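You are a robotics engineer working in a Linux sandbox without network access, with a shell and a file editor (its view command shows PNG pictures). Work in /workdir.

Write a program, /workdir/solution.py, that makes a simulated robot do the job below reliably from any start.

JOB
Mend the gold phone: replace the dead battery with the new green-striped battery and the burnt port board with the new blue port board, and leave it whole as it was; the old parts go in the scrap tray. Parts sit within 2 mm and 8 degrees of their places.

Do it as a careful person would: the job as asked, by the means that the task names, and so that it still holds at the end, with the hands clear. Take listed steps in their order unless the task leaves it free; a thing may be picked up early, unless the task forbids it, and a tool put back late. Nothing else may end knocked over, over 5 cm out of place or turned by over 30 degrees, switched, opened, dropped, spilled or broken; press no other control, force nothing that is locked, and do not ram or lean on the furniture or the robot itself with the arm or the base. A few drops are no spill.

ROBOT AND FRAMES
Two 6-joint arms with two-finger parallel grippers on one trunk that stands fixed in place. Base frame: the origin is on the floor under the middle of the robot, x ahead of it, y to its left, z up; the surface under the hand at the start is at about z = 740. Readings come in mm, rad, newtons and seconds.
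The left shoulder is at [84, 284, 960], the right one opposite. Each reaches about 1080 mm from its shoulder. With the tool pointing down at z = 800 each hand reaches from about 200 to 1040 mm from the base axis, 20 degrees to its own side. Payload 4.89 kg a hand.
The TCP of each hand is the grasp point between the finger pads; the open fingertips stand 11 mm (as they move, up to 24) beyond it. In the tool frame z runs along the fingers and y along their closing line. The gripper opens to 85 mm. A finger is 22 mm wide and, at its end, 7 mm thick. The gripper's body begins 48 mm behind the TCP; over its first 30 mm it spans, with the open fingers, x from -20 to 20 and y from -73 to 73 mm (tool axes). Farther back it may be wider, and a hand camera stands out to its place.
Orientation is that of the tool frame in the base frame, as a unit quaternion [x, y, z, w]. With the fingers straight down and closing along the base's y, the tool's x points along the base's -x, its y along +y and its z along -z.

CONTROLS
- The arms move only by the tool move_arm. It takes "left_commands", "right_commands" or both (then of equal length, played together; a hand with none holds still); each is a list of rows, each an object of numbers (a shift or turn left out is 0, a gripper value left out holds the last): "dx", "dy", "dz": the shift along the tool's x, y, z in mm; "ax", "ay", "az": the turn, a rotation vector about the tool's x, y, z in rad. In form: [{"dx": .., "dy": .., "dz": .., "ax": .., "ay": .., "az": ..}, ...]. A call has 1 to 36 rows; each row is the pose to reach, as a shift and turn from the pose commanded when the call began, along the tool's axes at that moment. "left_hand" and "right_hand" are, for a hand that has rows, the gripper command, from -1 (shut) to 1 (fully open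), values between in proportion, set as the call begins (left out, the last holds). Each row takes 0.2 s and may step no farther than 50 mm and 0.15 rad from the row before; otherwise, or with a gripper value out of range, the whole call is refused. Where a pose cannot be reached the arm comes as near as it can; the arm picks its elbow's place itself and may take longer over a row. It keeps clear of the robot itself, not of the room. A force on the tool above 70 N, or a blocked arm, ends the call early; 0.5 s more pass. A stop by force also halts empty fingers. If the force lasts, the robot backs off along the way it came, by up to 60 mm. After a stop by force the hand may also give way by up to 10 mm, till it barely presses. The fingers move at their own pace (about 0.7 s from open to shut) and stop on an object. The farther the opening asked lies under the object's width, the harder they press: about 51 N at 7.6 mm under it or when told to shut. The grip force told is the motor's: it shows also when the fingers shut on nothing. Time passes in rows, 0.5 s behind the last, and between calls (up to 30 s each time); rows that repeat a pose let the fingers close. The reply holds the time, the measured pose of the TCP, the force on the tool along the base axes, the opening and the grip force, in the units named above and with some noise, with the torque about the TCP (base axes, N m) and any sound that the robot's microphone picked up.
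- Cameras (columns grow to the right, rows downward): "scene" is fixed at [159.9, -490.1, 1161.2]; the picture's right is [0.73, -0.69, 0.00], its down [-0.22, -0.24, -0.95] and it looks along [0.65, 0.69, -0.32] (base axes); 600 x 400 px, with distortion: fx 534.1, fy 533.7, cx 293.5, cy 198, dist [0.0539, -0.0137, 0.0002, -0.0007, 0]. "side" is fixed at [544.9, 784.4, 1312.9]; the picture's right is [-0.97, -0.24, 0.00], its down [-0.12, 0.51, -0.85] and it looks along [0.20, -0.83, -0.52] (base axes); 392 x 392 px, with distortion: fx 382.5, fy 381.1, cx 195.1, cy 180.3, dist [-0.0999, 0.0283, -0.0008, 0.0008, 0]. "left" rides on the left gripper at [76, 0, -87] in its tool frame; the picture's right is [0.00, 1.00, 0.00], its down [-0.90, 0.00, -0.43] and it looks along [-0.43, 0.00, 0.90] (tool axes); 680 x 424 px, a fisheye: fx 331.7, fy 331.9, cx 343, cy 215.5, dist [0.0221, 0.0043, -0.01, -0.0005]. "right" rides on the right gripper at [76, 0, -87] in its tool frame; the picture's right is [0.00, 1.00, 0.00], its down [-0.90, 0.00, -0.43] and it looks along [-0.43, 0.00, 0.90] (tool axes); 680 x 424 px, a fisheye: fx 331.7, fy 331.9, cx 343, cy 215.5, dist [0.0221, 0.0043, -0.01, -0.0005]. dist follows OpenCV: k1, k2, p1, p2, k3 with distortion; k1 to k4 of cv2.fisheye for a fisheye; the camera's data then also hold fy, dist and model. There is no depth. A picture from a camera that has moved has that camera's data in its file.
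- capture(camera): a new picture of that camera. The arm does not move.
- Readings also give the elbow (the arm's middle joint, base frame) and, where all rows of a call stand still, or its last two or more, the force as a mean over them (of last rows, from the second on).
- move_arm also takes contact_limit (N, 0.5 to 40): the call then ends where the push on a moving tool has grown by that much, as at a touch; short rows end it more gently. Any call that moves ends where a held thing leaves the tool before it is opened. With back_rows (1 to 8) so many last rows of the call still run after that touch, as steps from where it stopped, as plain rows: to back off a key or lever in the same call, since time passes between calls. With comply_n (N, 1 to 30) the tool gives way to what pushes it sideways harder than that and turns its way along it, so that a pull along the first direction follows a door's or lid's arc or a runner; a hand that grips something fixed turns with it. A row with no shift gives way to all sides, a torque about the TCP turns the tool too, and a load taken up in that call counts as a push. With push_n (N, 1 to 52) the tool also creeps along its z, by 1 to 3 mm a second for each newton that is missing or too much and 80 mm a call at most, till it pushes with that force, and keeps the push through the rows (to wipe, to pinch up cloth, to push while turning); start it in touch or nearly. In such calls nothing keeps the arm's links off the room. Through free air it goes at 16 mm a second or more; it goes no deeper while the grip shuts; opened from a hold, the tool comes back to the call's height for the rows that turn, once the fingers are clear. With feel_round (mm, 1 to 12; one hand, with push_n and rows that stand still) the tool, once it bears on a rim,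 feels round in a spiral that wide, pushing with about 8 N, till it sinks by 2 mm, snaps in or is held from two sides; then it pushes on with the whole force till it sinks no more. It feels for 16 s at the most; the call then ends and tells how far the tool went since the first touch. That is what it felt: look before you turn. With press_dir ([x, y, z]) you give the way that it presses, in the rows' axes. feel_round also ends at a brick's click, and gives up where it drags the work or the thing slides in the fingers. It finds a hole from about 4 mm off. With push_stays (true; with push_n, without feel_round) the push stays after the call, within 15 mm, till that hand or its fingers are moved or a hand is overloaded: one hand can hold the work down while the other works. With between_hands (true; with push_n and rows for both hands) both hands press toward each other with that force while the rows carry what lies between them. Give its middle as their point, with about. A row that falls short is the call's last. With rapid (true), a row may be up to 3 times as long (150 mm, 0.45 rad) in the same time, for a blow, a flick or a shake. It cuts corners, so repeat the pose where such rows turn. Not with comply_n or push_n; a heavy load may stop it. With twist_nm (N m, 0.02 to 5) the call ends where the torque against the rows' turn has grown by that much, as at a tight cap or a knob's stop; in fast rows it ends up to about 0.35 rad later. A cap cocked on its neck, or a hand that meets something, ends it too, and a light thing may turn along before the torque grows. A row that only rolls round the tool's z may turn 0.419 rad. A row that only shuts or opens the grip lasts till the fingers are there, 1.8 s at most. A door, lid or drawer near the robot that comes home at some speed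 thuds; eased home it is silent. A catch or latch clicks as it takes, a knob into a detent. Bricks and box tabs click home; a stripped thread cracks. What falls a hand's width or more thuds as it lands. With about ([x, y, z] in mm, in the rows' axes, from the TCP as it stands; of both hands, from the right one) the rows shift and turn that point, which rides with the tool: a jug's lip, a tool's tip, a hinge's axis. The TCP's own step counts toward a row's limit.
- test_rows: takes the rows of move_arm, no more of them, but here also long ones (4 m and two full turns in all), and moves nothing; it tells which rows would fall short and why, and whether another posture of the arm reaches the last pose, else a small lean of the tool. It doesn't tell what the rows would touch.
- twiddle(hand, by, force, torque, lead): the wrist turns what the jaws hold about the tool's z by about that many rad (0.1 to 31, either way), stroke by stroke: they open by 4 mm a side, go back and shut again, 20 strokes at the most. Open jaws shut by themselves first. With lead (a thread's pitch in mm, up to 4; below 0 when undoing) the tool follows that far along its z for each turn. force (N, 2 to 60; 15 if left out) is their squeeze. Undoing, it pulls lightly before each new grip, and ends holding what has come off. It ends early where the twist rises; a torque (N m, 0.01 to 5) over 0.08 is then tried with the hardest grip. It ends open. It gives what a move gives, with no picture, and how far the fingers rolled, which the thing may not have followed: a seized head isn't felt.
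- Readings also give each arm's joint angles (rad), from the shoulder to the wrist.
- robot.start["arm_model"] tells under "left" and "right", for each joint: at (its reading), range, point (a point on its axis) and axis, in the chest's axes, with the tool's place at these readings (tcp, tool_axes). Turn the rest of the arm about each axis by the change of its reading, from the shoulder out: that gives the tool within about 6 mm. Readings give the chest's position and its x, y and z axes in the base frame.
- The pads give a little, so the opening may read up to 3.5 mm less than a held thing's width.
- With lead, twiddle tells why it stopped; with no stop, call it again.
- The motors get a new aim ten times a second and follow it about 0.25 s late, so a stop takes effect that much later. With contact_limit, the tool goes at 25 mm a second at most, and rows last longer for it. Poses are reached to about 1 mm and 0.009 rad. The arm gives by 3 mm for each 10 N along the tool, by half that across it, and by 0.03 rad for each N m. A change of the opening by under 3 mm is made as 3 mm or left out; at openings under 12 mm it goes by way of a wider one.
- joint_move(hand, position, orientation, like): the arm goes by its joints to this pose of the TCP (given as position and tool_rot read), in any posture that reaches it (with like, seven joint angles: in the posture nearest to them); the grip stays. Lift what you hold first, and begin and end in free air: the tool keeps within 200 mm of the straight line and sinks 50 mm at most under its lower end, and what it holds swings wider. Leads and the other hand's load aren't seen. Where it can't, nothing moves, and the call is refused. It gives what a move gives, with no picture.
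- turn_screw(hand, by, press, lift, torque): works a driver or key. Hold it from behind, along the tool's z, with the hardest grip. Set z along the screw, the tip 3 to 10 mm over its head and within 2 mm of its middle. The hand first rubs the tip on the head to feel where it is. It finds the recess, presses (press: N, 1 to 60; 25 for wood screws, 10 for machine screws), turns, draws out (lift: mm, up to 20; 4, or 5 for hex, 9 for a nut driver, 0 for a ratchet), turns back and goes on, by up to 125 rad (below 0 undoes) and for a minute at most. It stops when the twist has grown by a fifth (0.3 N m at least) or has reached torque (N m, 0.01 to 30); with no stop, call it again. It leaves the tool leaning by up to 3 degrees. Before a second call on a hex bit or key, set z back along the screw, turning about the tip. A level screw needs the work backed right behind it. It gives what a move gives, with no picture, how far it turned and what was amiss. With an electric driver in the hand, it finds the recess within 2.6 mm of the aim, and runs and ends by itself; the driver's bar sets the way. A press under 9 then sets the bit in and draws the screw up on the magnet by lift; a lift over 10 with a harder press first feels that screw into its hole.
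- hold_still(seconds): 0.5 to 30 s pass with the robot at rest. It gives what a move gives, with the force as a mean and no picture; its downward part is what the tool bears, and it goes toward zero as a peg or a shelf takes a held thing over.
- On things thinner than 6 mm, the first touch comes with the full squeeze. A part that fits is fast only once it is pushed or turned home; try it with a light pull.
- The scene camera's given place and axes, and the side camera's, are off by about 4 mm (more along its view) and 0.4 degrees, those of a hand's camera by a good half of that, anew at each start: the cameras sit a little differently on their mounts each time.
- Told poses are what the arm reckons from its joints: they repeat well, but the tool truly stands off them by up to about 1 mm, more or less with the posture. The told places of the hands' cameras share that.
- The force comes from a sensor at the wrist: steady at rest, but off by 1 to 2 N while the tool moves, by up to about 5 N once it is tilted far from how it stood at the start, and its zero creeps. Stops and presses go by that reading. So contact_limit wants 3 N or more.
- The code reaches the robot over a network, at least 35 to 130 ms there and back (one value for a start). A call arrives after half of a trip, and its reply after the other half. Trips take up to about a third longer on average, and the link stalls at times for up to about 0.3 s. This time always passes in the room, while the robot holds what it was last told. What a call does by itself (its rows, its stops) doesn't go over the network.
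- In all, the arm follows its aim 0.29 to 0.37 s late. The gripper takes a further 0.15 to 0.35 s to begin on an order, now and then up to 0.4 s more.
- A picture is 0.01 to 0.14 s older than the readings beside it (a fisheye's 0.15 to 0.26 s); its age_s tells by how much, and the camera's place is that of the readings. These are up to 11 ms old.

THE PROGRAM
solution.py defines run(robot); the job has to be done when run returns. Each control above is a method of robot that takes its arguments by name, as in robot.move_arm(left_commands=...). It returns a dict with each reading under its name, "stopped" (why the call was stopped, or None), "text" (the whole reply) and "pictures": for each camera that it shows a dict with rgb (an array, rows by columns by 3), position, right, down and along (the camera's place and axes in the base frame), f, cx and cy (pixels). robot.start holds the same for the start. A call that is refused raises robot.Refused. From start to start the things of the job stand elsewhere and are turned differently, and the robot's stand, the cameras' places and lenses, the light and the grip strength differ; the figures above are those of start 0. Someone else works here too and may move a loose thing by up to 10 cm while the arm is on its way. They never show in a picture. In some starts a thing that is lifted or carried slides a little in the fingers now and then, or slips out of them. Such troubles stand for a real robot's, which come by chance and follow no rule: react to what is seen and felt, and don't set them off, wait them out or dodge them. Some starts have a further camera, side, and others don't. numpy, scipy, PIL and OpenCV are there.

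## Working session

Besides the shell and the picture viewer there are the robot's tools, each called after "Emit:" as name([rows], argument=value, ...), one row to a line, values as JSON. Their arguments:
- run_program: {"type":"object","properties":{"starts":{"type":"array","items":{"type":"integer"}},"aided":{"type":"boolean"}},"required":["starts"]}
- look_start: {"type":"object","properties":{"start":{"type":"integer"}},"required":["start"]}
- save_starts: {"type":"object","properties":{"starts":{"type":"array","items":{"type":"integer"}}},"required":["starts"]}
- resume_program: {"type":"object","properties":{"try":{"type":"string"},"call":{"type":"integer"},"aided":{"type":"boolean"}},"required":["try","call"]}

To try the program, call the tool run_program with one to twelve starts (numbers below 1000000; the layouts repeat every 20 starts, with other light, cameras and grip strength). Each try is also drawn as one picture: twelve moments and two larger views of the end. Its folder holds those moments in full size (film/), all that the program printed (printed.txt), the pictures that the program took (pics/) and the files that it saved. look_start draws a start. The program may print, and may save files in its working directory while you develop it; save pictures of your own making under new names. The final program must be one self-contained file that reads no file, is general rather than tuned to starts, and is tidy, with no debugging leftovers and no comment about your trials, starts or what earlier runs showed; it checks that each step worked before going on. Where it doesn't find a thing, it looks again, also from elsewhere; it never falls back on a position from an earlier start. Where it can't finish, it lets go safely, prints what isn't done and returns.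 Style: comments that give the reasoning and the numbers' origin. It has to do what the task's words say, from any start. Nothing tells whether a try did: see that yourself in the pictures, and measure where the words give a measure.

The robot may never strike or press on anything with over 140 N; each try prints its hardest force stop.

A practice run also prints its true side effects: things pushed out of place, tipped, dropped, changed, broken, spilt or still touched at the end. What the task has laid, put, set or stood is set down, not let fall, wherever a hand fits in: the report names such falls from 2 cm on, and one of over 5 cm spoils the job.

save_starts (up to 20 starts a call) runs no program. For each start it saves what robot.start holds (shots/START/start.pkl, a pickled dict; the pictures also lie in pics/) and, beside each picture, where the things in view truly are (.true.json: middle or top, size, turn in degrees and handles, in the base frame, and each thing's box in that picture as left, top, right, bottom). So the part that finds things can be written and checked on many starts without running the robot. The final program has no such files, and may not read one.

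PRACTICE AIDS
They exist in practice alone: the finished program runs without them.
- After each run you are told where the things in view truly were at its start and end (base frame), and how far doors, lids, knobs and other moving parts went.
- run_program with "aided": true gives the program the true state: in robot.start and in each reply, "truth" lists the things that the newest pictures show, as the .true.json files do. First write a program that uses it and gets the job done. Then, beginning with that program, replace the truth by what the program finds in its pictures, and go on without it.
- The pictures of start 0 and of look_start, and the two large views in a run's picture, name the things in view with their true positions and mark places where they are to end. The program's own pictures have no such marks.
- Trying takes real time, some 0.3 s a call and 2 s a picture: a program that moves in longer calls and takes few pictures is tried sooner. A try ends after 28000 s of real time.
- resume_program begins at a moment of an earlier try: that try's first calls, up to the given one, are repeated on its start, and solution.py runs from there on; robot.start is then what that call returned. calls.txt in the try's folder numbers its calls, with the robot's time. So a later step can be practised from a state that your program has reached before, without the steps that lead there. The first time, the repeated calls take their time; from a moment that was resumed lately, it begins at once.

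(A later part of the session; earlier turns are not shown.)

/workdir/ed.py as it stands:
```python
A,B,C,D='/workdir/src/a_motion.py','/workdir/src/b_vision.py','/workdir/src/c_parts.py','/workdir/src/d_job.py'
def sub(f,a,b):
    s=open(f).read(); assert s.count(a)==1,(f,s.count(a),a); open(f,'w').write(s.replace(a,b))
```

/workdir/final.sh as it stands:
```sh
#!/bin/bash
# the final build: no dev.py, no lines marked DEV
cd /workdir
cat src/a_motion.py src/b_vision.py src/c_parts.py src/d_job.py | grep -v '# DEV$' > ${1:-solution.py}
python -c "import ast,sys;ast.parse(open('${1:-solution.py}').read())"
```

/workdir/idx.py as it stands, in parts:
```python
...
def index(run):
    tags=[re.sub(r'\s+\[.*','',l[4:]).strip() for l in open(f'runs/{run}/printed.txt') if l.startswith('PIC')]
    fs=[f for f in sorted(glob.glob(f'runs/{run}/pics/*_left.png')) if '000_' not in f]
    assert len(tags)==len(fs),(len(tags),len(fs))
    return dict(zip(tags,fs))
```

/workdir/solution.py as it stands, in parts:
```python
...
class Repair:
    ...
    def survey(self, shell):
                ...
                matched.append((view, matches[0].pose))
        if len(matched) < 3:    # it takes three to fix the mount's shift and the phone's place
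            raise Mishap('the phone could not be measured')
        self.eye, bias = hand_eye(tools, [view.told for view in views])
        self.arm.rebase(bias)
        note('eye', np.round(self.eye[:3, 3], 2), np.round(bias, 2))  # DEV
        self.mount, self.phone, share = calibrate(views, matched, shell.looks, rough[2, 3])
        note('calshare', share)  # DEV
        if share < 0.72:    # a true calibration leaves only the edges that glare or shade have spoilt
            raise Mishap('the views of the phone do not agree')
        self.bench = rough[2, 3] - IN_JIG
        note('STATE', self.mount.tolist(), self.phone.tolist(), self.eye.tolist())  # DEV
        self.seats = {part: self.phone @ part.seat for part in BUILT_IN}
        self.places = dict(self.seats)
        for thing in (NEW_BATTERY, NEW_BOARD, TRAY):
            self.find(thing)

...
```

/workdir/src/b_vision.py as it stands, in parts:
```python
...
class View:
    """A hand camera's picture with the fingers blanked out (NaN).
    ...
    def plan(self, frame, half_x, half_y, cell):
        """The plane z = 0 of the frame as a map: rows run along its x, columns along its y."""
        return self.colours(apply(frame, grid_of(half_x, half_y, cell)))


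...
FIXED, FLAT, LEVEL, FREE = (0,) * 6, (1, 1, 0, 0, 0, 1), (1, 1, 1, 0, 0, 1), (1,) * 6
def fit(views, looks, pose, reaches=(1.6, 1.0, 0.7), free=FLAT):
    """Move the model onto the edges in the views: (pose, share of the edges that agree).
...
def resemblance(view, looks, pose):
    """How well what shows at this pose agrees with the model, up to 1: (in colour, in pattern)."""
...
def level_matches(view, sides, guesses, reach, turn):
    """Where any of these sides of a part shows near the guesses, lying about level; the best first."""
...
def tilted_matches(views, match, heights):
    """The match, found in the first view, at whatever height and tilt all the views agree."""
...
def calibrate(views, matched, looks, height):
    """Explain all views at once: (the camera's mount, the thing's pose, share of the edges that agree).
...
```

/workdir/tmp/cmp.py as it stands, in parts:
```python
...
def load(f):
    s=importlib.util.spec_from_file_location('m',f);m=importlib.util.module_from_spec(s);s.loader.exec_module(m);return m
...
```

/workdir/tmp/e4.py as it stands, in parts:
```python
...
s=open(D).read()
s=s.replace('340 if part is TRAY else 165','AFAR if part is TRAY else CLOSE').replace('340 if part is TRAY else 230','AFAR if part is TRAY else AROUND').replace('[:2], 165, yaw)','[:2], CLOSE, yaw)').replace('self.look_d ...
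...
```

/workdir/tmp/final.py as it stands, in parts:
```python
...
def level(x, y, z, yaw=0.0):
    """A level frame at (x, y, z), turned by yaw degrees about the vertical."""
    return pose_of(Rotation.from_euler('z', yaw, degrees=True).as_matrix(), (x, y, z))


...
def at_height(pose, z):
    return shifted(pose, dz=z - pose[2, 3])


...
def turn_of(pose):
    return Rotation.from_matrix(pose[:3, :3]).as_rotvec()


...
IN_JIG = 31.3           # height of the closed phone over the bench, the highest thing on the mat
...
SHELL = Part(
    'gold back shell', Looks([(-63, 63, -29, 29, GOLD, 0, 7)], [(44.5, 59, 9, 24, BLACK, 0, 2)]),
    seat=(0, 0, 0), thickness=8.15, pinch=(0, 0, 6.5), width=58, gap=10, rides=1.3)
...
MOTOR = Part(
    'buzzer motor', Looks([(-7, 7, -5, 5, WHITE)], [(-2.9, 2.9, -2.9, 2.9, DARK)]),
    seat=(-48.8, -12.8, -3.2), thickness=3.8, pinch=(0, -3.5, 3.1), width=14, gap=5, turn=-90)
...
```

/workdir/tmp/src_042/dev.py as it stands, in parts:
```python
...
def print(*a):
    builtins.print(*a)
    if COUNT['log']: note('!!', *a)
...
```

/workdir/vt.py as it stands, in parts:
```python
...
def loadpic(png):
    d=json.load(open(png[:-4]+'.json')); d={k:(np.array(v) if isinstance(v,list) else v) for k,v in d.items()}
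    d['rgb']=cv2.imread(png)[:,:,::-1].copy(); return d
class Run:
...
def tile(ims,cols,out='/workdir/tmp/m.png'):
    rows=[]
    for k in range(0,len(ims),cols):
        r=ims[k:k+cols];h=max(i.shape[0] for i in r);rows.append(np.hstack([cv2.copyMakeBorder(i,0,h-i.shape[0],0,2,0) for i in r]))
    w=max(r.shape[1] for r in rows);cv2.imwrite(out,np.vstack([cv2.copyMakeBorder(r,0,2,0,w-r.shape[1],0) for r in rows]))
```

```bash
cd /workdir && python - <<'E'
from ed import *
sub(D,'''        if share < 0.72:    # a true calibration leaves only the edges that glare or shade have spoilt
''','''        # The arm's own error (up to 0.5 mm a view) spoils a quarter of the edges; a wrong mount, over half.
        if share < 0.6:
''')
E
./final.sh && cp solution.py tmp/solution_045.py && rm -rf tmp/src_045 && cp -r src tmp/src_045 && diff tmp/solution_042.py solution.py; grep -nE "DEV|note\(|log_|trace\(|open\(|truth" solution.py; awk 'length>112' solution.py | wc -l; python -m pyflakes solution.py 2>&1 | head
```

```text
535c535
< def calibrate(views, looks, poses, height):
---
> def calibrate(views, matched, looks, height):
538,540c538,541
<     `poses` are the thing's poses as each view has them with the told mount, which is some
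<     millimetres off. The views differ in place, yaw and pitch, so that this error shows
<     differently in each; the thing's height is known by touch.
---
>     `matched` pairs some of the views with the thing's pose as they have it with the told mount,
>     which is some millimetres off. The views differ in place, yaw and pitch, so that this error
>     shows differently in each; the thing's height is known by touch. The other views join in from
>     the second round on, when it is known where the thing shows in them.
542c543
<     start = at_height(poses[0], height)
---
>     start = at_height(matched[0][1], height)
552c553
<         for view, (points, pixels, across, weight) in zip(views, edges):
---
>         for view, points, pixels, across, weight in edges:
559,560c560,561
<     for _ in range(3):
<         edges = [edge_pixels(view, looks, pose) for view, pose in zip(views, poses)]
---
>     for _ in range(4):
>         edges = [(view, *edge_pixels(view, looks, pose)) for view, pose in matched]
565c566
<         poses = [pose] * len(views)
---
>         matched = [(view, pose) for view in views]
741c742,744
< SURVEY = ((0, 0, 90, -20), (0, 0, 0, -20), (10, -80, 0, -20), (10, 80, 0, -20), (60, 0, 0, 0),
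---
> # Those from the flanks tell the camera's roll: 0.005 rad of it shift the phone by a pixel there.
> FLANK = 80
> SURVEY = ((0, 0, 90, -20), (0, 0, 0, -20), (10, -FLANK, 0, -20), (10, FLANK, 0, -20), (60, 0, 0, 0),
908c911
<         views, poses, tools = [], [], []
---
>         views, tools, matched = [], [], []
911,916c914,920
<             matches = level_matches(view, [shell], [rough], reach=12, turn=6)
<             if matches and matches[0].share > 0.35:
<                 views.append(view)
<                 poses.append(matches[0].pose)
<                 tools.append(self.arm.pose)
<         if len(views) < len(SURVEY) - 1:
---
>             views.append(view)
>             tools.append(self.arm.pose)
>             # From the flanks a finger hides one end of the shell, and a clamp would pass for the other.
>             matches = level_matches(view, [shell], [rough], reach=12, turn=6) if abs(aside) < FLANK else []
>             if matches and matches[0].share > 0.75:    # in a full view, about 0.9 of its edges agree
>                 matched.append((view, matches[0].pose))
>         if len(matched) < 3:    # it takes three to fix the mount's shift and the phone's place
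920,921c924,926
<         self.mount, self.phone, share = calibrate(views, shell.looks, poses, rough[2, 3])
<         if share < 0.72:    # a true calibration leaves only the edges that glare or shade have spoilt
---
>         self.mount, self.phone, share = calibrate(views, matched, shell.looks, rough[2, 3])
>         # The arm's own error (up to 0.5 mm a view) spoils a quarter of the edges; a wrong mount, over half.
>         if share < 0.6:
0
python3.13: No module named pyflakes
```

Emit:
run_program(starts=[65,66,67,68,69,70,71,72,73,74,75,76])

```text
start 65: the program ran to its end; ended at 871 s after 533 calls; force stops 0; side effects: none; picture: runs/045_start65/film.png
truly, at the start (base frame, mm): green-striped battery middle [648.0, 76.0, 755.0], turned -94.0 degrees; blue port board middle [637.0, -17.0, 755.0], turned -94.0 degrees; phone mid frame middle [739.0, 247.0, 765.0], turned -90.0 degrees; gold back shell middle [739.0, 247.0, 767.0], turned -90.0 degrees; scrap top [782.0, 19.0, 744.0], turned -92.0 degrees; spares rest middle [640.0, 28.0, 746.0], turned -94.0 degrees; ribbed rest middle [759.0, 447.0, 745.0], turned -90.0 degrees; yellow sim card middle [681.0, 675.0, 753.0], turned -90.0 degrees; scrap tray middle [782.0, 19.0, 752.0], turned -92.0 degrees; new display middle [572.0, -282.0, 753.0], turned 180.0 degrees; display rest middle [622.0, -282.0, 746.0], turned -90.0 degrees; rubber press pad middle [677.0, -282.0, 757.0], turned -90.0 degrees; ringer speaker middle [681.0, 747.0, 755.0], turned -90.0 degrees; white torch module middle [754.0, 719.0, 755.0], turned -90.0 degrees; steel board shield middle [831.0, 675.0, 755.0], turned -90.0 degrees
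truly, at the end (base frame, mm): green-striped battery middle [737.0, 247.0, 765.0], turned -90.0 degrees; blue port board middle [690.0, 247.0, 766.0], turned -90.0 degrees; phone mid frame middle [739.0, 247.0, 765.0], turned -90.0 degrees; gold back shell middle [739.0, 247.0, 767.0], turned -90.0 degrees; dead battery middle [780.0, 4.0, 746.0], turned -91.0 degrees; burnt port board middle [777.0, 64.0, 746.0], turned -1.0 degrees; scrap top [782.0, 19.0, 744.0], turned -92.0 degrees; scrap tray middle [782.0, 19.0, 752.0], turned -92.0 degrees; spares rest middle [640.0, 28.0, 746.0], turned -94.0 degrees; red frame middle [637.0, -517.0, 756.0], turned 180.0 degrees; leaflet middle [1029.0, 249.0, 873.0], turned -91.0 degrees; new display middle [572.0, -282.0, 753.0], turned 180.0 degrees; display rest middle [622.0, -282.0, 746.0], turned -90.0 degrees; rubber press pad middle [677.0, -282.0, 757.0], turned -90.0 degrees; ribbed rest middle [759.0, 447.0, 745.0], turned -90.0 degrees
The phone is mended.

start 66: the program ran to its end; ended at 1040 s after 577 calls; force stops 0; side effects: none; picture: runs/045_start66/film.png
truly, at the start (base frame, mm): green-striped battery middle [680.0, -18.0, 755.0], turned -92.0 degrees; blue port board middle [673.0, -111.0, 755.0], turned -92.0 degrees; phone mid frame middle [739.0, 147.0, 765.0], turned -90.0 degrees; gold back shell middle [739.0, 147.0, 767.0], turned -90.0 degrees; scrap top [867.0, -56.0, 744.0], turned -92.0 degrees; spares rest middle [674.0, -66.0, 746.0], turned -92.0 degrees; new display middle [572.0, -382.0, 753.0], turned 180.0 degrees; rubber press pad middle [677.0, -382.0, 757.0], turned -90.0 degrees; display rest middle [622.0, -382.0, 746.0], turned -90.0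 degrees; ribbed rest middle [759.0, 347.0, 745.0], turned -90.0 degrees; scrap tray middle [867.0, -56.0, 752.0], turned -92.0 degrees; yellow sim card middle [681.0, 575.0, 753.0], turned -90.0 degrees; coin motor middle [754.0, 567.0, 755.0], turned -90.0 degrees; drip tray middle [807.0, -427.0, 749.0], turned -90.0 degrees; white torch module middle [754.0, 619.0, 755.0], turned -90.0 degrees; steel board shield middle [831.0, 575.0, 755.0], turned -90.0 degrees
truly, at the end (base frame, mm): green-striped battery middle [737.0, 147.0, 765.0], turned -90.0 degrees; blue port board middle [690.0, 147.0, 766.0], turned -89.0 degrees; phone mid frame middle [739.0, 147.0, 765.0], turned -90.0 degrees; gold back shell middle [739.0, 147.0, 767.0], turned -90.0 degrees; dead battery middle [866.0, -71.0, 746.0], turned -91.0 degrees; burnt port board middle [864.0, -11.0, 746.0], turned -6.0 degrees; scrap top [867.0, -56.0, 744.0], turned -92.0 degrees; scrap tray middle [867.0, -56.0, 752.0], turned -92.0 degrees; spares rest middle [674.0, -66.0, 746.0], turned -92.0 degrees; new display middle [572.0, -382.0, 753.0], turned 180.0 degrees; red frame middle [637.0, -617.0, 756.0], turned 180.0 degrees; display rest middle [622.0, -382.0, 746.0], turned -90.0 degrees; leaflet middle [1028.0, 250.0, 873.0], turned -90.0 degrees; rubber press pad middle [677.0, -382.0, 757.0], turned -90.0 degrees; ribbed rest middle [759.0, 347.0, 745.0], turned -90.0 degrees; drip tray middle [807.0, -427.0, 749.0], turned -90.0 degrees
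the gold back shell slipped out of the fingers; trying again
The phone is mended.

start 67: the program ran to its end; ended at 928 s after 537 calls; force stops 0; side effects: none; picture: runs/045_start67/film.png
truly, at the start (base frame, mm): green-striped battery middle [664.0, 11.0, 755.0], turned -112.0 degrees; blue port board middle [625.0, -74.0, 755.0], turned -112.0 degrees; phone mid frame middle [739.0, 147.0, 765.0], turned -90.0 degrees; gold back shell middle [739.0, 147.0, 767.0], turned -90.0 degrees; scrap top [822.0, -73.0, 744.0], turned -105.0 degrees; spares rest middle [642.0, -32.0, 746.0], turned -112.0 degrees; scrap tray middle [822.0, -73.0, 752.0], turned -105.0 degrees; rubber press pad middle [677.0, -382.0, 757.0], turned -90.0 degrees; display rest middle [622.0, -382.0, 746.0], turned -90.0 degrees; new display middle [572.0, -382.0, 753.0], turned 180.0 degrees; drip tray middle [807.0, -427.0, 749.0], turned -90.0 degrees; ribbed rest middle [759.0, 347.0, 745.0], turned -90.0 degrees; yellow sim card middle [681.0, 575.0, 753.0], turned -90.0 degrees; coin motor middle [754.0, 567.0, 755.0], turned -90.0 degrees
truly, at the end (base frame, mm): green-striped battery middle [737.0, 147.0, 765.0], turned -90.0 degrees; blue port board middle [690.0, 147.0, 766.0], turned -90.0 degrees; phone mid frame middle [739.0, 147.0, 765.0], turned -90.0 degrees; gold back shell middle [739.0, 147.0, 767.0], turned -90.0 degrees; dead battery middle [818.0, -86.0, 746.0], turned -106.0 degrees; burnt port board middle [830.0, -27.0, 746.0], turned -17.0 degrees; scrap top [822.0, -73.0, 744.0], turned -105.0 degrees; scrap tray middle [822.0, -73.0, 752.0], turned -105.0 degrees; spares rest middle [642.0, -32.0, 746.0], turned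 -112.0 degrees; leaflet middle [1011.0, 155.0, 873.0], turned -91.0 degrees; new display middle [572.0, -382.0, 753.0], turned 180.0 degrees; red frame middle [637.0, -617.0, 756.0], turned 180.0 degrees; display rest middle [622.0, -382.0, 746.0], turned -90.0 degrees; rubber press pad middle [677.0, -382.0, 757.0], turned -90.0 degrees; ribbed rest middle [759.0, 347.0, 745.0], turned -90.0 degrees; drip tray middle [807.0, -427.0, 749.0], turned -90.0 degrees
The phone is mended.

start 68: the program ran to its end; ended at 941 s after 535 calls; force stops 0; side effects: none; picture: runs/045_start68/film.png
truly, at the start (base frame, mm): green-striped battery middle [583.0, 49.0, 755.0], turned -99.0 degrees; blue port board middle [565.0, -42.0, 755.0], turned -99.0 degrees; phone mid frame middle [739.0, 147.0, 765.0], turned -90.0 degrees; gold back shell middle [739.0, 147.0, 767.0], turned -90.0 degrees; scrap top [769.0, -37.0, 744.0], turned -107.0 degrees; ribbed rest middle [759.0, 347.0, 745.0], turned -90.0 degrees; spares rest middle [572.0, 2.0, 746.0], turned -99.0 degrees; yellow sim card middle [681.0, 575.0, 753.0], turned -90.0 degrees; scrap tray middle [769.0, -37.0, 752.0], turned -107.0 degrees; white torch module middle [754.0, 619.0, 755.0], turned -90.0 degrees; ringer speaker middle [681.0, 647.0, 755.0], turned -90.0 degrees; steel board shield middle [831.0, 575.0, 755.0], turned -90.0 degrees; new display middle [572.0, -382.0, 753.0], turned 180.0 degrees; module rest middle [759.0, 647.0, 746.0], turned -90.0 degrees; square camera middle [754.0, 672.0, 755.0], turned -90.0 degrees; display rest middle [622.0, -382.0, 746.0], turned -90.0 degrees
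truly, at the end (base frame, mm): green-striped battery middle [737.0, 147.0, 765.0], turned -90.0 degrees; blue port board middle [690.0, 147.0, 766.0], turned -91.0 degrees; phone mid frame middle [739.0, 147.0, 765.0], turned -90.0 degrees; gold back shell middle [739.0, 147.0, 767.0], turned -90.0 degrees; dead battery middle [763.0, -50.0, 746.0], turned -107.0 degrees; burnt port board middle [777.0, 9.0, 746.0], turned -17.0 degrees; scrap top [769.0, -37.0, 744.0], turned -107.0 degrees; scrap tray middle [769.0, -37.0, 752.0], turned -107.0 degrees; leaflet middle [1021.0, 130.0, 873.0], turned -86.0 degrees; spares rest middle [572.0, 2.0, 746.0], turned -99.0 degrees; new display middle [572.0, -382.0, 753.0], turned 180.0 degrees; red frame middle [637.0, -617.0, 756.0], turned 180.0 degrees; display rest middle [622.0, -382.0, 746.0], turned -90.0 degrees; rubber press pad middle [677.0, -382.0, 757.0], turned -90.0 degrees; ribbed rest middle [759.0, 347.0, 745.0], turned -90.0 degrees; drip tray middle [807.0, -427.0, 749.0], turned -90.0 degrees
The phone is mended.

start 69: the program ran to its end; ended at 923 s after 539 calls; force stops 0; side effects: none; picture: runs/045_start69/film.png
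truly, at the start (base frame, mm): green-striped battery middle [671.0, -25.0, 755.0], turned -97.0 degrees; blue port board middle [655.0, -117.0, 755.0], turned -97.0 degrees; phone mid frame middle [739.0, 147.0, 765.0], turned -90.0 degrees; gold back shell middle [739.0, 147.0, 767.0], turned -90.0 degrees; scrap top [798.0, -30.0, 744.0], turned -88.0 degrees; spares rest middle [661.0, -72.0, 746.0], turned -97.0 degrees; ribbed rest middle [759.0, 347.0, 745.0], turned -90.0 degrees; yellow sim card middle [681.0, 575.0, 753.0], turned -90.0 degrees; coin motor middle [754.0, 567.0, 755.0], turned -90.0 degrees; scrap tray middle [798.0, -30.0, 752.0], turned -88.0 degrees; new display middle [572.0, -382.0, 753.0], turned 180.0 degrees; ringer speaker middle [681.0, 647.0, 755.0], turned -90.0 degrees; display rest middle [622.0, -382.0, 746.0], turned -90.0 degrees; white torch module middle [754.0, 619.0, 755.0], turned -90.0 degrees; rubber press pad middle [677.0, -382.0, 757.0], turned -90.0 degrees; steel board shield middle [831.0, 575.0, 755.0], turned -90.0 degrees
truly, at the end (base frame, mm): green-striped battery middle [737.0, 147.0, 765.0], turned -90.0 degrees; blue port board middle [690.0, 147.0, 766.0], turned -90.0 degrees; phone mid frame middle [739.0, 147.0, 765.0], turned -90.0 degrees; gold back shell middle [739.0, 147.0, 767.0], turned -90.0 degrees; dead battery middle [799.0, -44.0, 746.0], turned -88.0 degrees; burnt port board middle [822.0, 10.0, 746.0], turned 0.0 degrees; scrap top [798.0, -30.0, 744.0], turned -88.0 degrees; scrap tray middle [798.0, -30.0, 752.0], turned -88.0 degrees; leaflet middle [1014.0, 103.0, 873.0], turned -93.0 degrees; spares rest middle [661.0, -72.0, 746.0], turned -97.0 degrees; new display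 middle [572.0, -382.0, 753.0], turned 180.0 degrees; red frame middle [637.0, -617.0, 756.0], turned 180.0 degrees; display rest middle [622.0, -382.0, 746.0], turned -90.0 degrees; rubber press pad middle [677.0, -382.0, 757.0], turned -90.0 degrees; ribbed rest middle [759.0, 347.0, 745.0], turned -90.0 degrees; drip tray middle [807.0, -427.0, 749.0], turned -90.0 degrees
The phone is mended.

start 70: the program ran to its end; ended at 931 s after 546 calls; force stops 0; side effects: none; picture: runs/045_start70/film.png
truly, at the start (base frame, mm): green-striped battery middle [694.0, 24.0, 755.0], turned -81.0 degrees; blue port board middle [704.0, -69.0, 755.0], turned -81.0 degrees; phone mid frame middle [739.0, 147.0, 765.0], turned -90.0 degrees; gold back shell middle [739.0, 147.0, 767.0], turned -90.0 degrees; scrap top [836.0, -48.0, 744.0], turned -90.0 degrees; rubber press pad middle [677.0, -382.0, 757.0], turned -90.0 degrees; spares rest middle [698.0, -24.0, 746.0], turned -81.0 degrees; ribbed rest middle [759.0, 347.0, 745.0], turned -90.0 degrees; yellow sim card middle [681.0, 575.0, 753.0], turned -90.0 degrees; display rest middle [622.0, -382.0, 746.0], turned -90.0 degrees; new display middle [572.0, -382.0, 753.0], turned 180.0 degrees; scrap tray middle [836.0, -48.0, 752.0], turned -90.0 degrees; coin motor middle [754.0, 567.0, 755.0], turned -90.0 degrees; ringer speaker middle [681.0, 647.0, 755.0], turned -90.0 degrees; white torch module middle [754.0, 619.0, 755.0], turned -90.0 degrees; drip tray middle [807.0, -427.0, 749.0], turned -90.0 degrees
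truly, at the end (base frame, mm): green-striped battery middle [737.0, 147.0, 765.0], turned -90.0 degrees; blue port board middle [690.0, 147.0, 766.0], turned -90.0 degrees; phone mid frame middle [739.0, 147.0, 765.0], turned -90.0 degrees; gold back shell middle [739.0, 147.0, 767.0], turned -90.0 degrees; dead battery middle [835.0, -63.0, 746.0], turned -90.0 degrees; burnt port board middle [832.0, -4.0, 746.0], turned -2.0 degrees; scrap top [836.0, -48.0, 744.0], turned -90.0 degrees; scrap tray middle [836.0, -48.0, 752.0], turned -90.0 degrees; spares rest middle [698.0, -24.0, 746.0], turned -81.0 degrees; leaflet middle [1009.0, 176.0, 873.0], turned -91.0 degrees; new display middle [572.0, -382.0, 753.0], turned 180.0 degrees; red frame middle [637.0, -617.0, 756.0], turned 180.0 degrees; display rest middle [622.0, -382.0, 746.0], turned -90.0 degrees; rubber press pad middle [677.0, -382.0, 757.0], turned -90.0 degrees; ribbed rest middle [759.0, 347.0, 745.0], turned -90.0 degrees; drip tray middle [807.0, -427.0, 749.0], turned -90.0 degrees
The phone is mended.

start 71: the program ran to its end; ended at 945 s after 535 calls; force stops 0; side effects: none; picture: runs/045_start71/film.png
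truly, at the start (base frame, mm): green-striped battery middle [647.0, 87.0, 755.0], turned -84.0 degrees; blue port board middle [653.0, -6.0, 755.0], turned -84.0 degrees; phone mid frame middle [739.0, 247.0, 765.0], turned -90.0 degrees; gold back shell middle [739.0, 247.0, 767.0], turned -90.0 degrees; scrap top [789.0, 109.0, 744.0], turned -88.0 degrees; spares rest middle [648.0, 38.0, 746.0], turned -84.0 degrees; ribbed rest middle [759.0, 447.0, 745.0], turned -90.0 degrees; new display middle [572.0, -282.0, 753.0], turned -180.0 degrees; display rest middle [622.0, -282.0, 746.0], turned -90.0 degrees; yellow sim card middle [681.0, 675.0, 753.0], turned -90.0 degrees; rubber press pad middle [677.0, -282.0, 757.0], turned -90.0 degrees; scrap tray middle [789.0, 109.0, 752.0], turned -88.0 degrees; coin motor middle [754.0, 667.0, 755.0], turned -90.0 degrees; ringer speaker middle [681.0, 747.0, 755.0], turned -90.0 degrees; white torch module middle [754.0, 719.0, 755.0], turned -90.0 degrees; steel board shield middle [831.0, 675.0, 755.0], turned -90.0 degrees
truly, at the end (base frame, mm): green-striped battery middle [737.0, 247.0, 765.0], turned -90.0 degrees; blue port board middle [690.0, 247.0, 766.0], turned -90.0 degrees; phone mid frame middle [739.0, 247.0, 765.0], turned -90.0 degrees; gold back shell middle [739.0, 247.0, 767.0], turned -90.0 degrees; dead battery middle [789.0, 95.0, 746.0], turned -88.0 degrees; burnt port board middle [783.0, 155.0, 746.0], turned 2.0 degrees; scrap top [789.0, 109.0, 744.0], turned -88.0 degrees; scrap tray middle [789.0, 109.0, 752.0], turned -88.0 degrees; leaflet middle [1027.0, 206.0, 873.0], turned -93.0 degrees; spares rest middle [648.0, 38.0, 746.0], turned -84.0 degrees; red frame middle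 [637.0, -517.0, 756.0], turned -180.0 degrees; ribbed rest middle [759.0, 447.0, 745.0], turned -90.0 degrees; new display middle [572.0, -282.0, 753.0], turned -180.0 degrees; display rest middle [622.0, -282.0, 746.0], turned -90.0 degrees; rubber press pad middle [677.0, -282.0, 757.0], turned -90.0 degrees
The phone is mended.

start 72: the program ran to its end; ended at 924 s after 541 calls; force stops 0; side effects: none; picture: runs/045_start72/film.png
truly, at the start (base frame, mm): green-striped battery middle [617.0, 13.0, 755.0], turned -125.0 degrees; blue port board middle [561.0, -61.0, 755.0], turned -125.0 degrees; phone mid frame middle [739.0, 147.0, 765.0], turned -90.0 degrees; gold back shell middle [739.0, 147.0, 767.0], turned -90.0 degrees; scrap top [786.0, -108.0, 744.0], turned -127.0 degrees; spares rest middle [587.0, -24.0, 746.0], turned -125.0 degrees; ribbed rest middle [759.0, 347.0, 745.0], turned -90.0 degrees; yellow sim card middle [681.0, 575.0, 753.0], turned -90.0 degrees; coin motor middle [754.0, 567.0, 755.0], turned -90.0 degrees; scrap tray middle [786.0, -108.0, 752.0], turned -127.0 degrees; new display middle [572.0, -382.0, 753.0], turned 180.0 degrees; white torch module middle [754.0, 619.0, 755.0], turned -90.0 degrees; steel board shield middle [831.0, 575.0, 755.0], turned -90.0 degrees; ringer speaker middle [681.0, 647.0, 755.0], turned -90.0 degrees; display rest middle [622.0, -382.0, 746.0], turned -90.0 degrees; rubber press pad middle [677.0, -382.0, 757.0], turned -90.0 degrees
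truly, at the end (base frame, mm): green-striped battery middle [737.0, 147.0, 765.0], turned -90.0 degrees; blue port board middle [690.0, 147.0, 766.0], turned -91.0 degrees; phone mid frame middle [739.0, 147.0, 765.0], turned -90.0 degrees; gold back shell middle [739.0, 147.0, 767.0], turned -90.0 degrees; dead battery middle [776.0, -120.0, 746.0], turned -127.0 degrees; burnt port board middle [809.0, -70.0, 746.0], turned -38.0 degrees; scrap top [786.0, -108.0, 744.0], turned -127.0 degrees; scrap tray middle [786.0, -108.0, 752.0], turned -127.0 degrees; leaflet middle [1014.0, 57.0, 873.0], turned -93.0 degrees; spares rest middle [587.0, -24.0, 746.0], turned -125.0 degrees; new display middle [572.0, -382.0, 753.0], turned 180.0 degrees; red frame middle [637.0, -617.0, 756.0], turned 180.0 degrees; display rest middle [622.0, -382.0, 746.0], turned -90.0 degrees; rubber press pad middle [677.0, -382.0, 757.0], turned -90.0 degrees; drip tray middle [807.0, -427.0, 749.0], turned -90.0 degrees
The phone is mended.

start 73: the program ran to its end; ended at 925 s after 547 calls; force stops 0; side effects: none; picture: runs/045_start73/film.png
truly, at the start (base frame, mm): green-striped battery middle [656.0, 29.0, 755.0], turned -83.0 degrees; blue port board middle [664.0, -64.0, 755.0], turned -83.0 degrees; phone mid frame middle [739.0, 147.0, 765.0], turned -90.0 degrees; gold back shell middle [739.0, 147.0, 767.0], turned -90.0 degrees; scrap top [799.0, -51.0, 744.0], turned -93.0 degrees; ribbed rest middle [759.0, 347.0, 745.0], turned -90.0 degrees; spares rest middle [658.0, -19.0, 746.0], turned -83.0 degrees; yellow sim card middle [681.0, 575.0, 753.0], turned -90.0 degrees; scrap tray middle [799.0, -51.0, 752.0], turned -93.0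 degrees; rubber press pad middle [677.0, -382.0, 757.0], turned -90.0 degrees; new display middle [572.0, -382.0, 753.0], turned 180.0 degrees; display rest middle [622.0, -382.0, 746.0], turned -90.0 degrees; coin motor middle [754.0, 567.0, 755.0], turned -90.0 degrees; ringer speaker middle [681.0, 647.0, 755.0], turned -90.0 degrees; white torch module middle [754.0, 619.0, 755.0], turned -90.0 degrees; steel board shield middle [831.0, 575.0, 755.0], turned -90.0 degrees
truly, at the end (base frame, mm): green-striped battery middle [737.0, 147.0, 765.0], turned -90.0 degrees; blue port board middle [690.0, 147.0, 766.0], turned -90.0 degrees; phone mid frame middle [739.0, 147.0, 765.0], turned -90.0 degrees; gold back shell middle [739.0, 147.0, 767.0], turned -90.0 degrees; dead battery middle [797.0, -64.0, 746.0], turned -93.0 degrees; burnt port board middle [796.0, -5.0, 746.0], turned -3.0 degrees; scrap top [799.0, -51.0, 744.0], turned -93.0 degrees; scrap tray middle [799.0, -51.0, 752.0], turned -93.0 degrees; spares rest middle [658.0, -19.0, 746.0], turned -83.0 degrees; leaflet middle [1021.0, 134.0, 873.0], turned -93.0 degrees; new display middle [572.0, -382.0, 753.0], turned 180.0 degrees; red frame middle [637.0, -617.0, 756.0], turned 180.0 degrees; display rest middle [622.0, -382.0, 746.0], turned -90.0 degrees; rubber press pad middle [677.0, -382.0, 757.0], turned -90.0 degrees; ribbed rest middle [759.0, 347.0, 745.0], turned -90.0 degrees; drip tray middle [807.0, -427.0, 749.0], turned -90.0 degrees
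The phone is mended.

start 74: the program ran to its end; ended at 1212 s after 677 calls; force stops 0; side effects: none; picture: runs/045_start74/film.png
truly, at the start (base frame, mm): green-striped battery middle [611.0, 28.0, 755.0], turned -65.0 degrees; blue port board middle [646.0, -59.0, 755.0], turned -65.0 degrees; phone mid frame middle [739.0, 147.0, 765.0], turned -90.0 degrees; gold back shell middle [739.0, 147.0, 767.0], turned -90.0 degrees; scrap top [906.0, -50.0, 744.0], turned -94.0 degrees; ribbed rest middle [759.0, 347.0, 745.0], turned -90.0 degrees; spares rest middle [627.0, -18.0, 746.0], turned -65.0 degrees; new display middle [572.0, -382.0, 753.0], turned 180.0 degrees; yellow sim card middle [681.0, 575.0, 753.0], turned -90.0 degrees; coin motor middle [754.0, 567.0, 755.0], turned -90.0 degrees; display rest middle [622.0, -382.0, 746.0], turned -90.0 degrees; rubber press pad middle [677.0, -382.0, 757.0], turned -90.0 degrees; white torch module middle [754.0, 619.0, 755.0], turned -90.0 degrees; steel board shield middle [831.0, 575.0, 755.0], turned -90.0 degrees; ringer speaker middle [681.0, 647.0, 755.0], turned -90.0 degrees; module rest middle [759.0, 647.0, 746.0], turned -90.0 degrees
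truly, at the end (base frame, mm): green-striped battery middle [611.0, 28.0, 755.0], turned -65.0 degrees; blue port board middle [690.0, 147.0, 766.0], turned -89.0 degrees; steel buzzer motor middle [551.0, 323.0, 742.0], turned -90.0 degrees; phone mid frame middle [739.0, 147.0, 765.0], turned -90.0 degrees; orange ribbon bridge middle [424.0, 340.0, 742.0], turned -90.0 degrees; steel retainer middle [602.0, 338.0, 742.0], turned -90.0 degrees; black board guard middle [518.0, 147.0, 743.0], turned -90.0 degrees; loudspeaker unit middle [578.0, 147.0, 743.0], turned -90.0 degrees; gold back shell middle [542.0, 249.0, 744.0], turned -90.0 degrees; dead battery middle [905.0, -66.0, 746.0], turned -93.0 degrees; burnt port board middle [905.0, -5.0, 746.0], turned -4.0 degrees; scrap top [906.0, -50.0, 744.0], turned -94.0 degrees; ribbed rest middle [759.0, 347.0, 745.0], turned -90.0 degrees; new display middle [572.0, -382.0, 753.0], turned 180.0 degrees; red frame middle [637.0, -617.0, 756.0], turned 180.0 degrees; display rest middle [622.0, -382.0, 746.0], turned -90.0 degrees
the buzzer motor slipped out of the fingers; trying again
the buzzer motor is not where it was a moment ago; trying again
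the buzzer motor is not where it was a moment ago; trying again
the buzzer motor is not where it was a moment ago; trying again
the buzzer motor is not where it was a moment ago; trying again
the buzzer motor is not where it was a moment ago; trying again
the buzzer motor is not where it was a moment ago; trying again
the buzzer motor is not where it was a moment ago; trying again
the buzzer motor is not where it was a moment ago; trying again
the buzzer motor is not where it was a moment ago; trying again
the buzzer motor is not where it was a moment ago; trying again
the buzzer motor is not where it was a moment ago; trying again
the buzzer motor is not where it was a moment ago; trying again
the buzzer motor is not where it was a moment ago; trying again
the buzzer motor is not where it was a moment ago; trying again
the buzzer motor is not where it was a moment ago; trying again
the buzzer motor is not where it was a moment ago; trying again
Giving up: the buzzer motor keeps giving trouble. Not done: fit the buzzer motor, fit the green-striped battery, fit the ribbon bridge, fit the steel retainer, fit the board guard, fit the loudspeaker, fit the gold back shell, check on the dead battery, check on the burnt port board.

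start 75: the program ran to its end; ended at 953 s after 530 calls; force stops 0; side effects: none; picture: runs/045_start75/film.png
truly, at the start (base frame, mm): green-striped battery middle [590.0, 11.0, 755.0], turned -58.0 degrees; blue port board middle [635.0, -70.0, 755.0], turned -58.0 degrees; phone mid frame middle [739.0, 147.0, 765.0], turned -90.0 degrees; gold back shell middle [739.0, 147.0, 767.0], turned -90.0 degrees; scrap top [796.0, -13.0, 744.0], turned -102.0 degrees; ribbed rest middle [759.0, 347.0, 745.0], turned -90.0 degrees; spares rest middle [612.0, -32.0, 746.0], turned -58.0 degrees; yellow sim card middle [681.0, 575.0, 753.0], turned -90.0 degrees; coin motor middle [754.0, 567.0, 755.0], turned -90.0 degrees; scrap tray middle [796.0, -13.0, 752.0], turned -102.0 degrees; white torch module middle [754.0, 619.0, 755.0], turned -90.0 degrees; steel board shield middle [831.0, 575.0, 755.0], turned -90.0 degrees; rubber press pad middle [677.0, -382.0, 757.0], turned -90.0 degrees; new display middle [572.0, -382.0, 753.0], turned 180.0 degrees; ringer speaker middle [681.0, 647.0, 755.0], turned -90.0 degrees; display rest middle [622.0, -382.0, 746.0], turned -90.0 degrees
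truly, at the end (base frame, mm): green-striped battery middle [737.0, 147.0, 765.0], turned -90.0 degrees; blue port board middle [690.0, 147.0, 766.0], turned -90.0 degrees; phone mid frame middle [739.0, 147.0, 765.0], turned -90.0 degrees; gold back shell middle [739.0, 147.0, 767.0], turned -90.0 degrees; dead battery middle [792.0, -27.0, 746.0], turned -102.0 degrees; burnt port board middle [801.0, 31.0, 746.0], turned -13.0 degrees; scrap top [796.0, -13.0, 744.0], turned -102.0 degrees; scrap tray middle [796.0, -13.0, 752.0], turned -102.0 degrees; leaflet middle [1001.0, 245.0, 873.0], turned -90.0 degrees; new display middle [572.0, -382.0, 753.0], turned 180.0 degrees; spares rest middle [612.0, -32.0, 746.0], turned -58.0 degrees; red frame middle [637.0, -617.0, 756.0], turned 180.0 degrees; display rest middle [622.0, -382.0, 746.0], turned -90.0 degrees; rubber press pad middle [677.0, -382.0, 757.0], turned -90.0 degrees; ribbed rest middle [759.0, 347.0, 745.0], turned -90.0 degrees; drip tray middle [807.0, -427.0, 749.0], turned -90.0 degrees
The phone is mended.

start 76: the program ran to its end; ended at 931 s after 541 calls; force stops 0; side effects: none; picture: runs/045_start76/film.png
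truly, at the start (base frame, mm): green-striped battery middle [584.0, 0.0, 755.0], turned -72.0 degrees; blue port board middle [609.0, -89.0, 755.0], turned -72.0 degrees; phone mid frame middle [739.0, 147.0, 765.0], turned -90.0 degrees; gold back shell middle [739.0, 147.0, 767.0], turned -90.0 degrees; scrap top [811.0, -56.0, 744.0], turned -100.0 degrees; rubber press pad middle [677.0, -382.0, 757.0], turned -90.0 degrees; display rest middle [622.0, -382.0, 746.0], turned -90.0 degrees; new display middle [572.0, -382.0, 753.0], turned 180.0 degrees; ribbed rest middle [759.0, 347.0, 745.0], turned -90.0 degrees; drip tray middle [807.0, -427.0, 749.0], turned -90.0 degrees; spares rest middle [595.0, -46.0, 746.0], turned -72.0 degrees; scrap tray middle [811.0, -56.0, 752.0], turned -100.0 degrees; yellow sim card middle [681.0, 575.0, 753.0], turned -90.0 degrees; coin motor middle [754.0, 567.0, 755.0], turned -90.0 degrees; leaflet middle [996.0, -517.0, 873.0], turned -90.0 degrees; ringer speaker middle [681.0, 647.0, 755.0], turned -90.0 degrees
truly, at the end (base frame, mm): green-striped battery middle [737.0, 147.0, 765.0], turned -90.0 degrees; blue port board middle [690.0, 147.0, 766.0], turned -90.0 degrees; phone mid frame middle [739.0, 147.0, 765.0], turned -90.0 degrees; gold back shell middle [739.0, 147.0, 767.0], turned -90.0 degrees; dead battery middle [807.0, -69.0, 746.0], turned -100.0 degrees; burnt port board middle [814.0, -10.0, 746.0], turned -10.0 degrees; scrap top [811.0, -56.0, 744.0], turned -100.0 degrees; scrap tray middle [811.0, -56.0, 752.0], turned -100.0 degrees; leaflet middle [1016.0, 152.0, 873.0], turned -92.0 degrees; new display middle [572.0, -382.0, 753.0], turned 180.0 degrees; spares rest middle [595.0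, -46.0, 746.0], turned -72.0 degrees; red frame middle [637.0, -617.0, 756.0], turned 180.0 degrees; display rest middle [622.0, -382.0, 746.0], turned -90.0 degrees; rubber press pad middle [677.0, -382.0, 757.0], turned -90.0 degrees; ribbed rest middle [759.0, 347.0, 745.0], turned -90.0 degrees; drip tray middle [807.0, -427.0, 749.0], turned -90.0 degrees
The phone is mended.
```

```bash
cd /workdir && python - <<'E'
import json,glob,os,numpy as np
fs=sorted(glob.glob(f'runs/045_start74/pics/*_left.json'),key=lambda f:int(os.path.basename(f).split('_')[0]))
L=[(os.path.basename(f).split('_')[0],np.round(json.load(open(f))['position']).astype(int).tolist()) for f in fs]
print(len(L));print(' '.join(f"{n}:{p}".replace(' ','') for n,p in L[44:110]));print(' '.join(f"{n}:{p}".replace(' ','') for n,p in L[-9:]))
E
```

```text
242
254:[560,373,905] 256:[504,324,905] 258:[613,325,905] 260:[558,452,867] 264:[560,295,1041] 266:[558,376,905] 268:[559,373,904] 270:[504,331,904] 272:[613,332,906] 274:[556,452,868] 277:[559,295,1040] 280:[558,376,905] 282:[504,329,905] 284:[615,331,905] 286:[558,376,904] 288:[506,328,905] 290:[616,336,905] 292:[555,452,868] 295:[560,295,1040] 298:[559,376,905] 300:[506,329,904] 302:[615,332,905] 304:[557,376,905] 306:[505,329,905] 308:[615,333,904] 310:[558,451,868] 313:[559,295,1041] 316:[558,376,905] 318:[504,330,905] 320:[613,332,905] 322:[558,376,905] 324:[503,328,905] 326:[612,327,905] 328:[492,373,862] 334:[492,370,851] 345:[560,296,1040] 347:[800,-52,1080] 350:[689,145,905] 362:[685,207,889] 373:[799,-51,1080] 375:[800,-5,905] 377:[559,295,1040] 379:[644,-61,905] 381:[644,-60,905] 383:[614,-124,905] 386:[714,-78,905] 388:[615,-7,889] 394:[613,-6,879] 397:[683,208,902] 405:[690,145,905] 414:[558,295,1040] 416:[551,322,905] 418:[494,274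,905] 420:[605,275,905] 422:[550,401,868] 425:[551,327,905] 427:[496,279,905] 429:[606,281,905] 432:[559,295,1040] 434:[551,326,905] 436:[495,280,905] 438:[606,280,906] 440:[550,326,904] 442:[496,273,905] 444:[606,276,905] 446:[556,401,868]
713:[722,317,905] 715:[612,318,905] 717:[551,322,905] 720:[495,281,905] 722:[606,280,905] 724:[551,326,905] 726:[493,277,905] 728:[604,272,905] 730:[551,395,868]
```

```bash
cd /workdir && python - <<'E'
from vt import *
ims=[]
for n,(cx,cy) in ((254,(343,230)),(260,(343,265)),(274,(343,265)),(328,(343,265)),(416,(343,230)),(422,(343,265)),(446,(343,265)),(730,(343,265))):
    im=cv2.imread(f'runs/045_start74/pics/{n}_left.png')[cy-55:cy+55,cx-60:cx+60]
    im=cv2.resize(im,None,fx=3,fy=3,interpolation=cv2.INTER_CUBIC);cv2.putText(im,str(n),(4,16),0,.6,(0,255,255),2);ims.append(im)
tile(ims,4)
E
```

```text
(no output)
```

View /workdir/tmp/m.png

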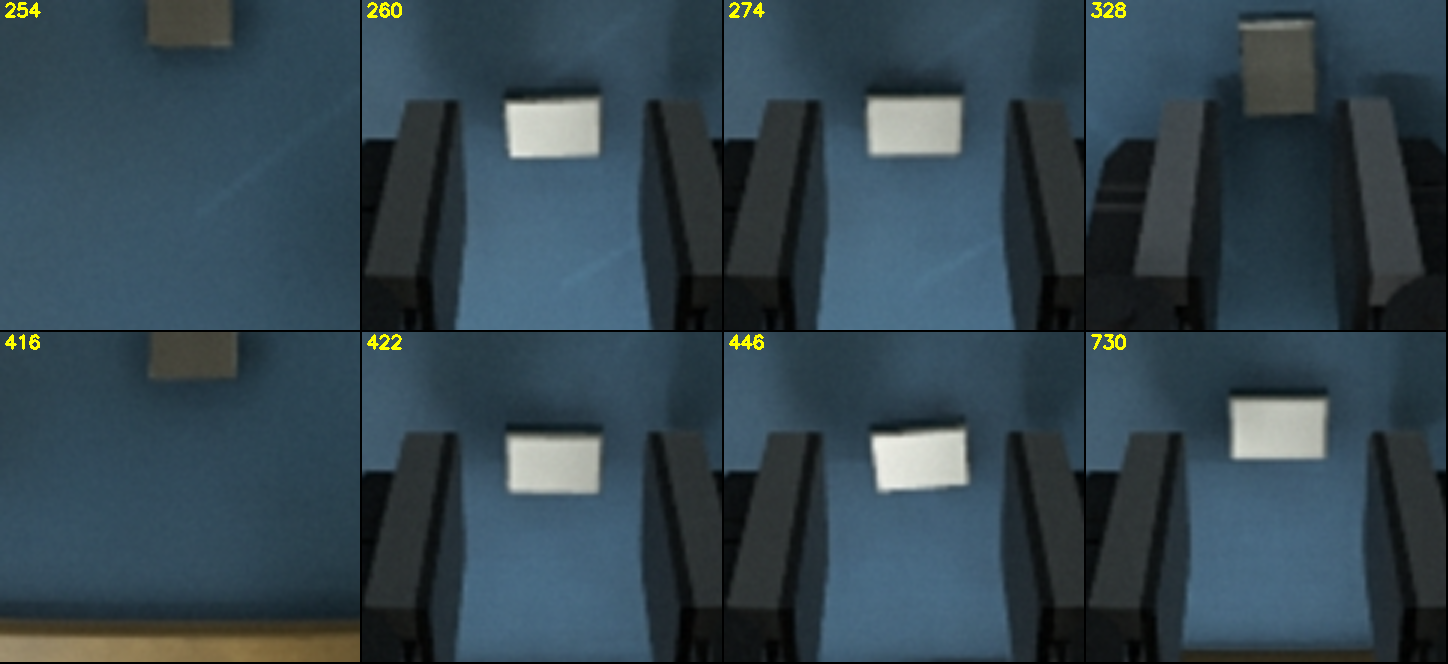

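```bash
cd /workdir && cat >> vt.py <<'E'
class Bare:
    """A run without a log, calibrated anew."""
    def __init__(s,run,height=771.6):
        s.run=run;s.eye=Run('043_start48').eye
        fs=sorted(glob.glob(f'/workdir/runs/{run}/pics/*_left.png'),key=lambda f:int(os.path.basename(f).split('_')[0]))[:30]
        ps=[json.load(open(f[:-4]+'.json'))['position'] for f in fs]
        i=next(i for i in range(3,len(ps)-6) if all(abs(p[2]-900)<3 for p in ps[i:i+7]))
        seen=level_matches(View(loadpic(fs[i-1]),s.eye,np.eye(4),85),[SHELL],[level(*ps[i+1][:2],770,0)],10,20)[0].pose
        vs=[View(loadpic(f),s.eye,level(0,0,seen[2,3]-height),85) for f in fs[i:i+7]]
        ms={k:level_matches(vs[k],[SHELL],[at_height(seen,height)],12,6) for k in (0,1,4,5,6)}
        s.mount,s.phone,s.share=calibrate(vs,[(vs[k],m[0].pose) for k,m in ms.items() if m and m[0].share>.75],SHELL.looks,height)
        s.bench=height-IN_JIG
    def view(s,n,opening=85): return View(loadpic(f'/workdir/runs/{s.run}/pics/{n:03d}_left.png'),s.eye,s.mount,opening)
E
cat > tmp/r74.py <<'E'
import vt
from vt import *
import builtins
P=builtins.print
vt.note=lambda *a:None
r=Bare('045_start74');P(r.share)
def line(m): return f'{m.score:.2f} sh {m.share:.2f} side {MOTOR.sides.index(m.side)} {np.round(m.pose[:3,3],1)} {np.round(np.degrees(turn_of(m.pose)))}'
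for tri,xy in (((254,256,258),(558,374)),((416,418,420),(551,323)),((434,436,438),(551,323))):
    views=[r.view(n) for n in tri];guess=level(*xy,r.bench+3.8,0)
    p,sh=fit(views,MOTOR.sides[1].looks,guess,(3,1.6,1,.7),FLAT)
    P(tri,'true back pose',np.round(p[:3,3],1),round(sh,2),[np.round(resemblance(v,MOTOR.sides[1].looks,p),2) for v in views],[np.round(np.nanmean(v.plan(p,4,3,.5),axis=(0,1))) for v in views],np.round(np.nanmedian(views[0].plan(p,30,30,1),axis=(0,1))))
    ms=level_matches(views[0],MOTOR.sides,[guess],10,20)
    for m in ms[:3]: P('  level',line(m))
    t=sorted((f for m in ms[:3] for f in tilted_matches(views,m,r.bench+np.arange(0,IN_JIG+5,5)+m.side.thickness)),key=lambda m:-m.score)
    for m in t[:3]: P('  tilted',line(m))
E
PYTHONPATH=.:$PYTHONPATH python tmp/r74.py; python - <<'E'
from vt import *
ims=[]
for n in (416,418,420):
    im=cv2.imread(f'runs/045_start74/pics/{n}_left.png')[20:260,180:510]
    im=cv2.resize(im,None,fx=1.5,fy=1.5,interpolation=cv2.INTER_CUBIC);cv2.putText(im,str(n),(4,16),0,.6,(0,255,255),2);ims.append(im)
tile(ims,3)
E
```

```text
0.9044943820224719
(254, 256, 258) true back pose [558.3 372.8 744.1] 0.71 [array([0.36, 0.19]), array([ 0.91, -0.44]), array([ 0.99, -0.01])] [array([72., 71., 62.], dtype=float32), array([91., 92., 80.], dtype=float32), array([108., 108.,  97.], dtype=float32)] [47. 69. 82.]
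  level 1.28 sh 0.61 side 2 [558.7 370.  737.1] [ 0.  0. -0.]
  level 1.21 sh 0.57 side 2 [558.4 376.7 735.2] [0. 0. 0.]
  tilted 1.38 sh 0.80 side 2 [558.1 376.5 743.3] [-20.  -2.  -0.]
  tilted 1.38 sh 0.80 side 2 [558.1 376.5 743.4] [-20.  -2.  -0.]
  tilted 1.38 sh 0.80 side 2 [558.1 376.5 743.3] [-20.  -2.  -0.]
(416, 418, 420) true back pose [550.7 321.9 744.1] 0.7 [array([ 0.26, -0.32]), array([ 0.92, -0.28]), array([0.99, 0.18])] [array([69., 68., 58.], dtype=float32), array([92., 93., 82.], dtype=float32), array([120., 120., 109.], dtype=float32)] [46. 68. 80.]
  level 1.21 sh 0.61 side 2 [550.4 319.4 748.1] [0. 0. 1.]
  level 1.21 sh 0.61 side 2 [550.8 325.7 742. ] [ 0.  0. -0.]
  tilted 1.43 sh 0.93 side 2 [550.8 326.1 743.3] [-38.   1.   0.]
  tilted 1.40 sh 0.91 side 2 [550.8 326.1 743.3] [-40.   0.   0.]
  tilted 1.40 sh 0.91 side 2 [550.8 326.1 743.4] [-40.   0.   0.]
(434, 436, 438) true back pose [550.7 322.2 744.1] 0.91 [array([ 0.29, -0.16]), array([ 0.97, -0.4 ]), array([0.99, 0.21])] [array([70., 69., 59.], dtype=float32), array([96., 97., 85.], dtype=float32), array([118., 119., 108.], dtype=float32)] [47. 69. 82.]
  level 1.22 sh 0.61 side 2 [550.6 325.3 742.3] [ 0.  0. -1.]
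  tilted 1.35 sh 0.75 side 2 [550.7 325.5 743.4] [4. 4. 1.]
  tilted 1.35 sh 0.75 side 2 [550.7 325.5 743.4] [5. 4. 1.]
  tilted 1.31 sh 0.71 side 2 [550.6 325.6 743.2] [2. 3. 1.]
```

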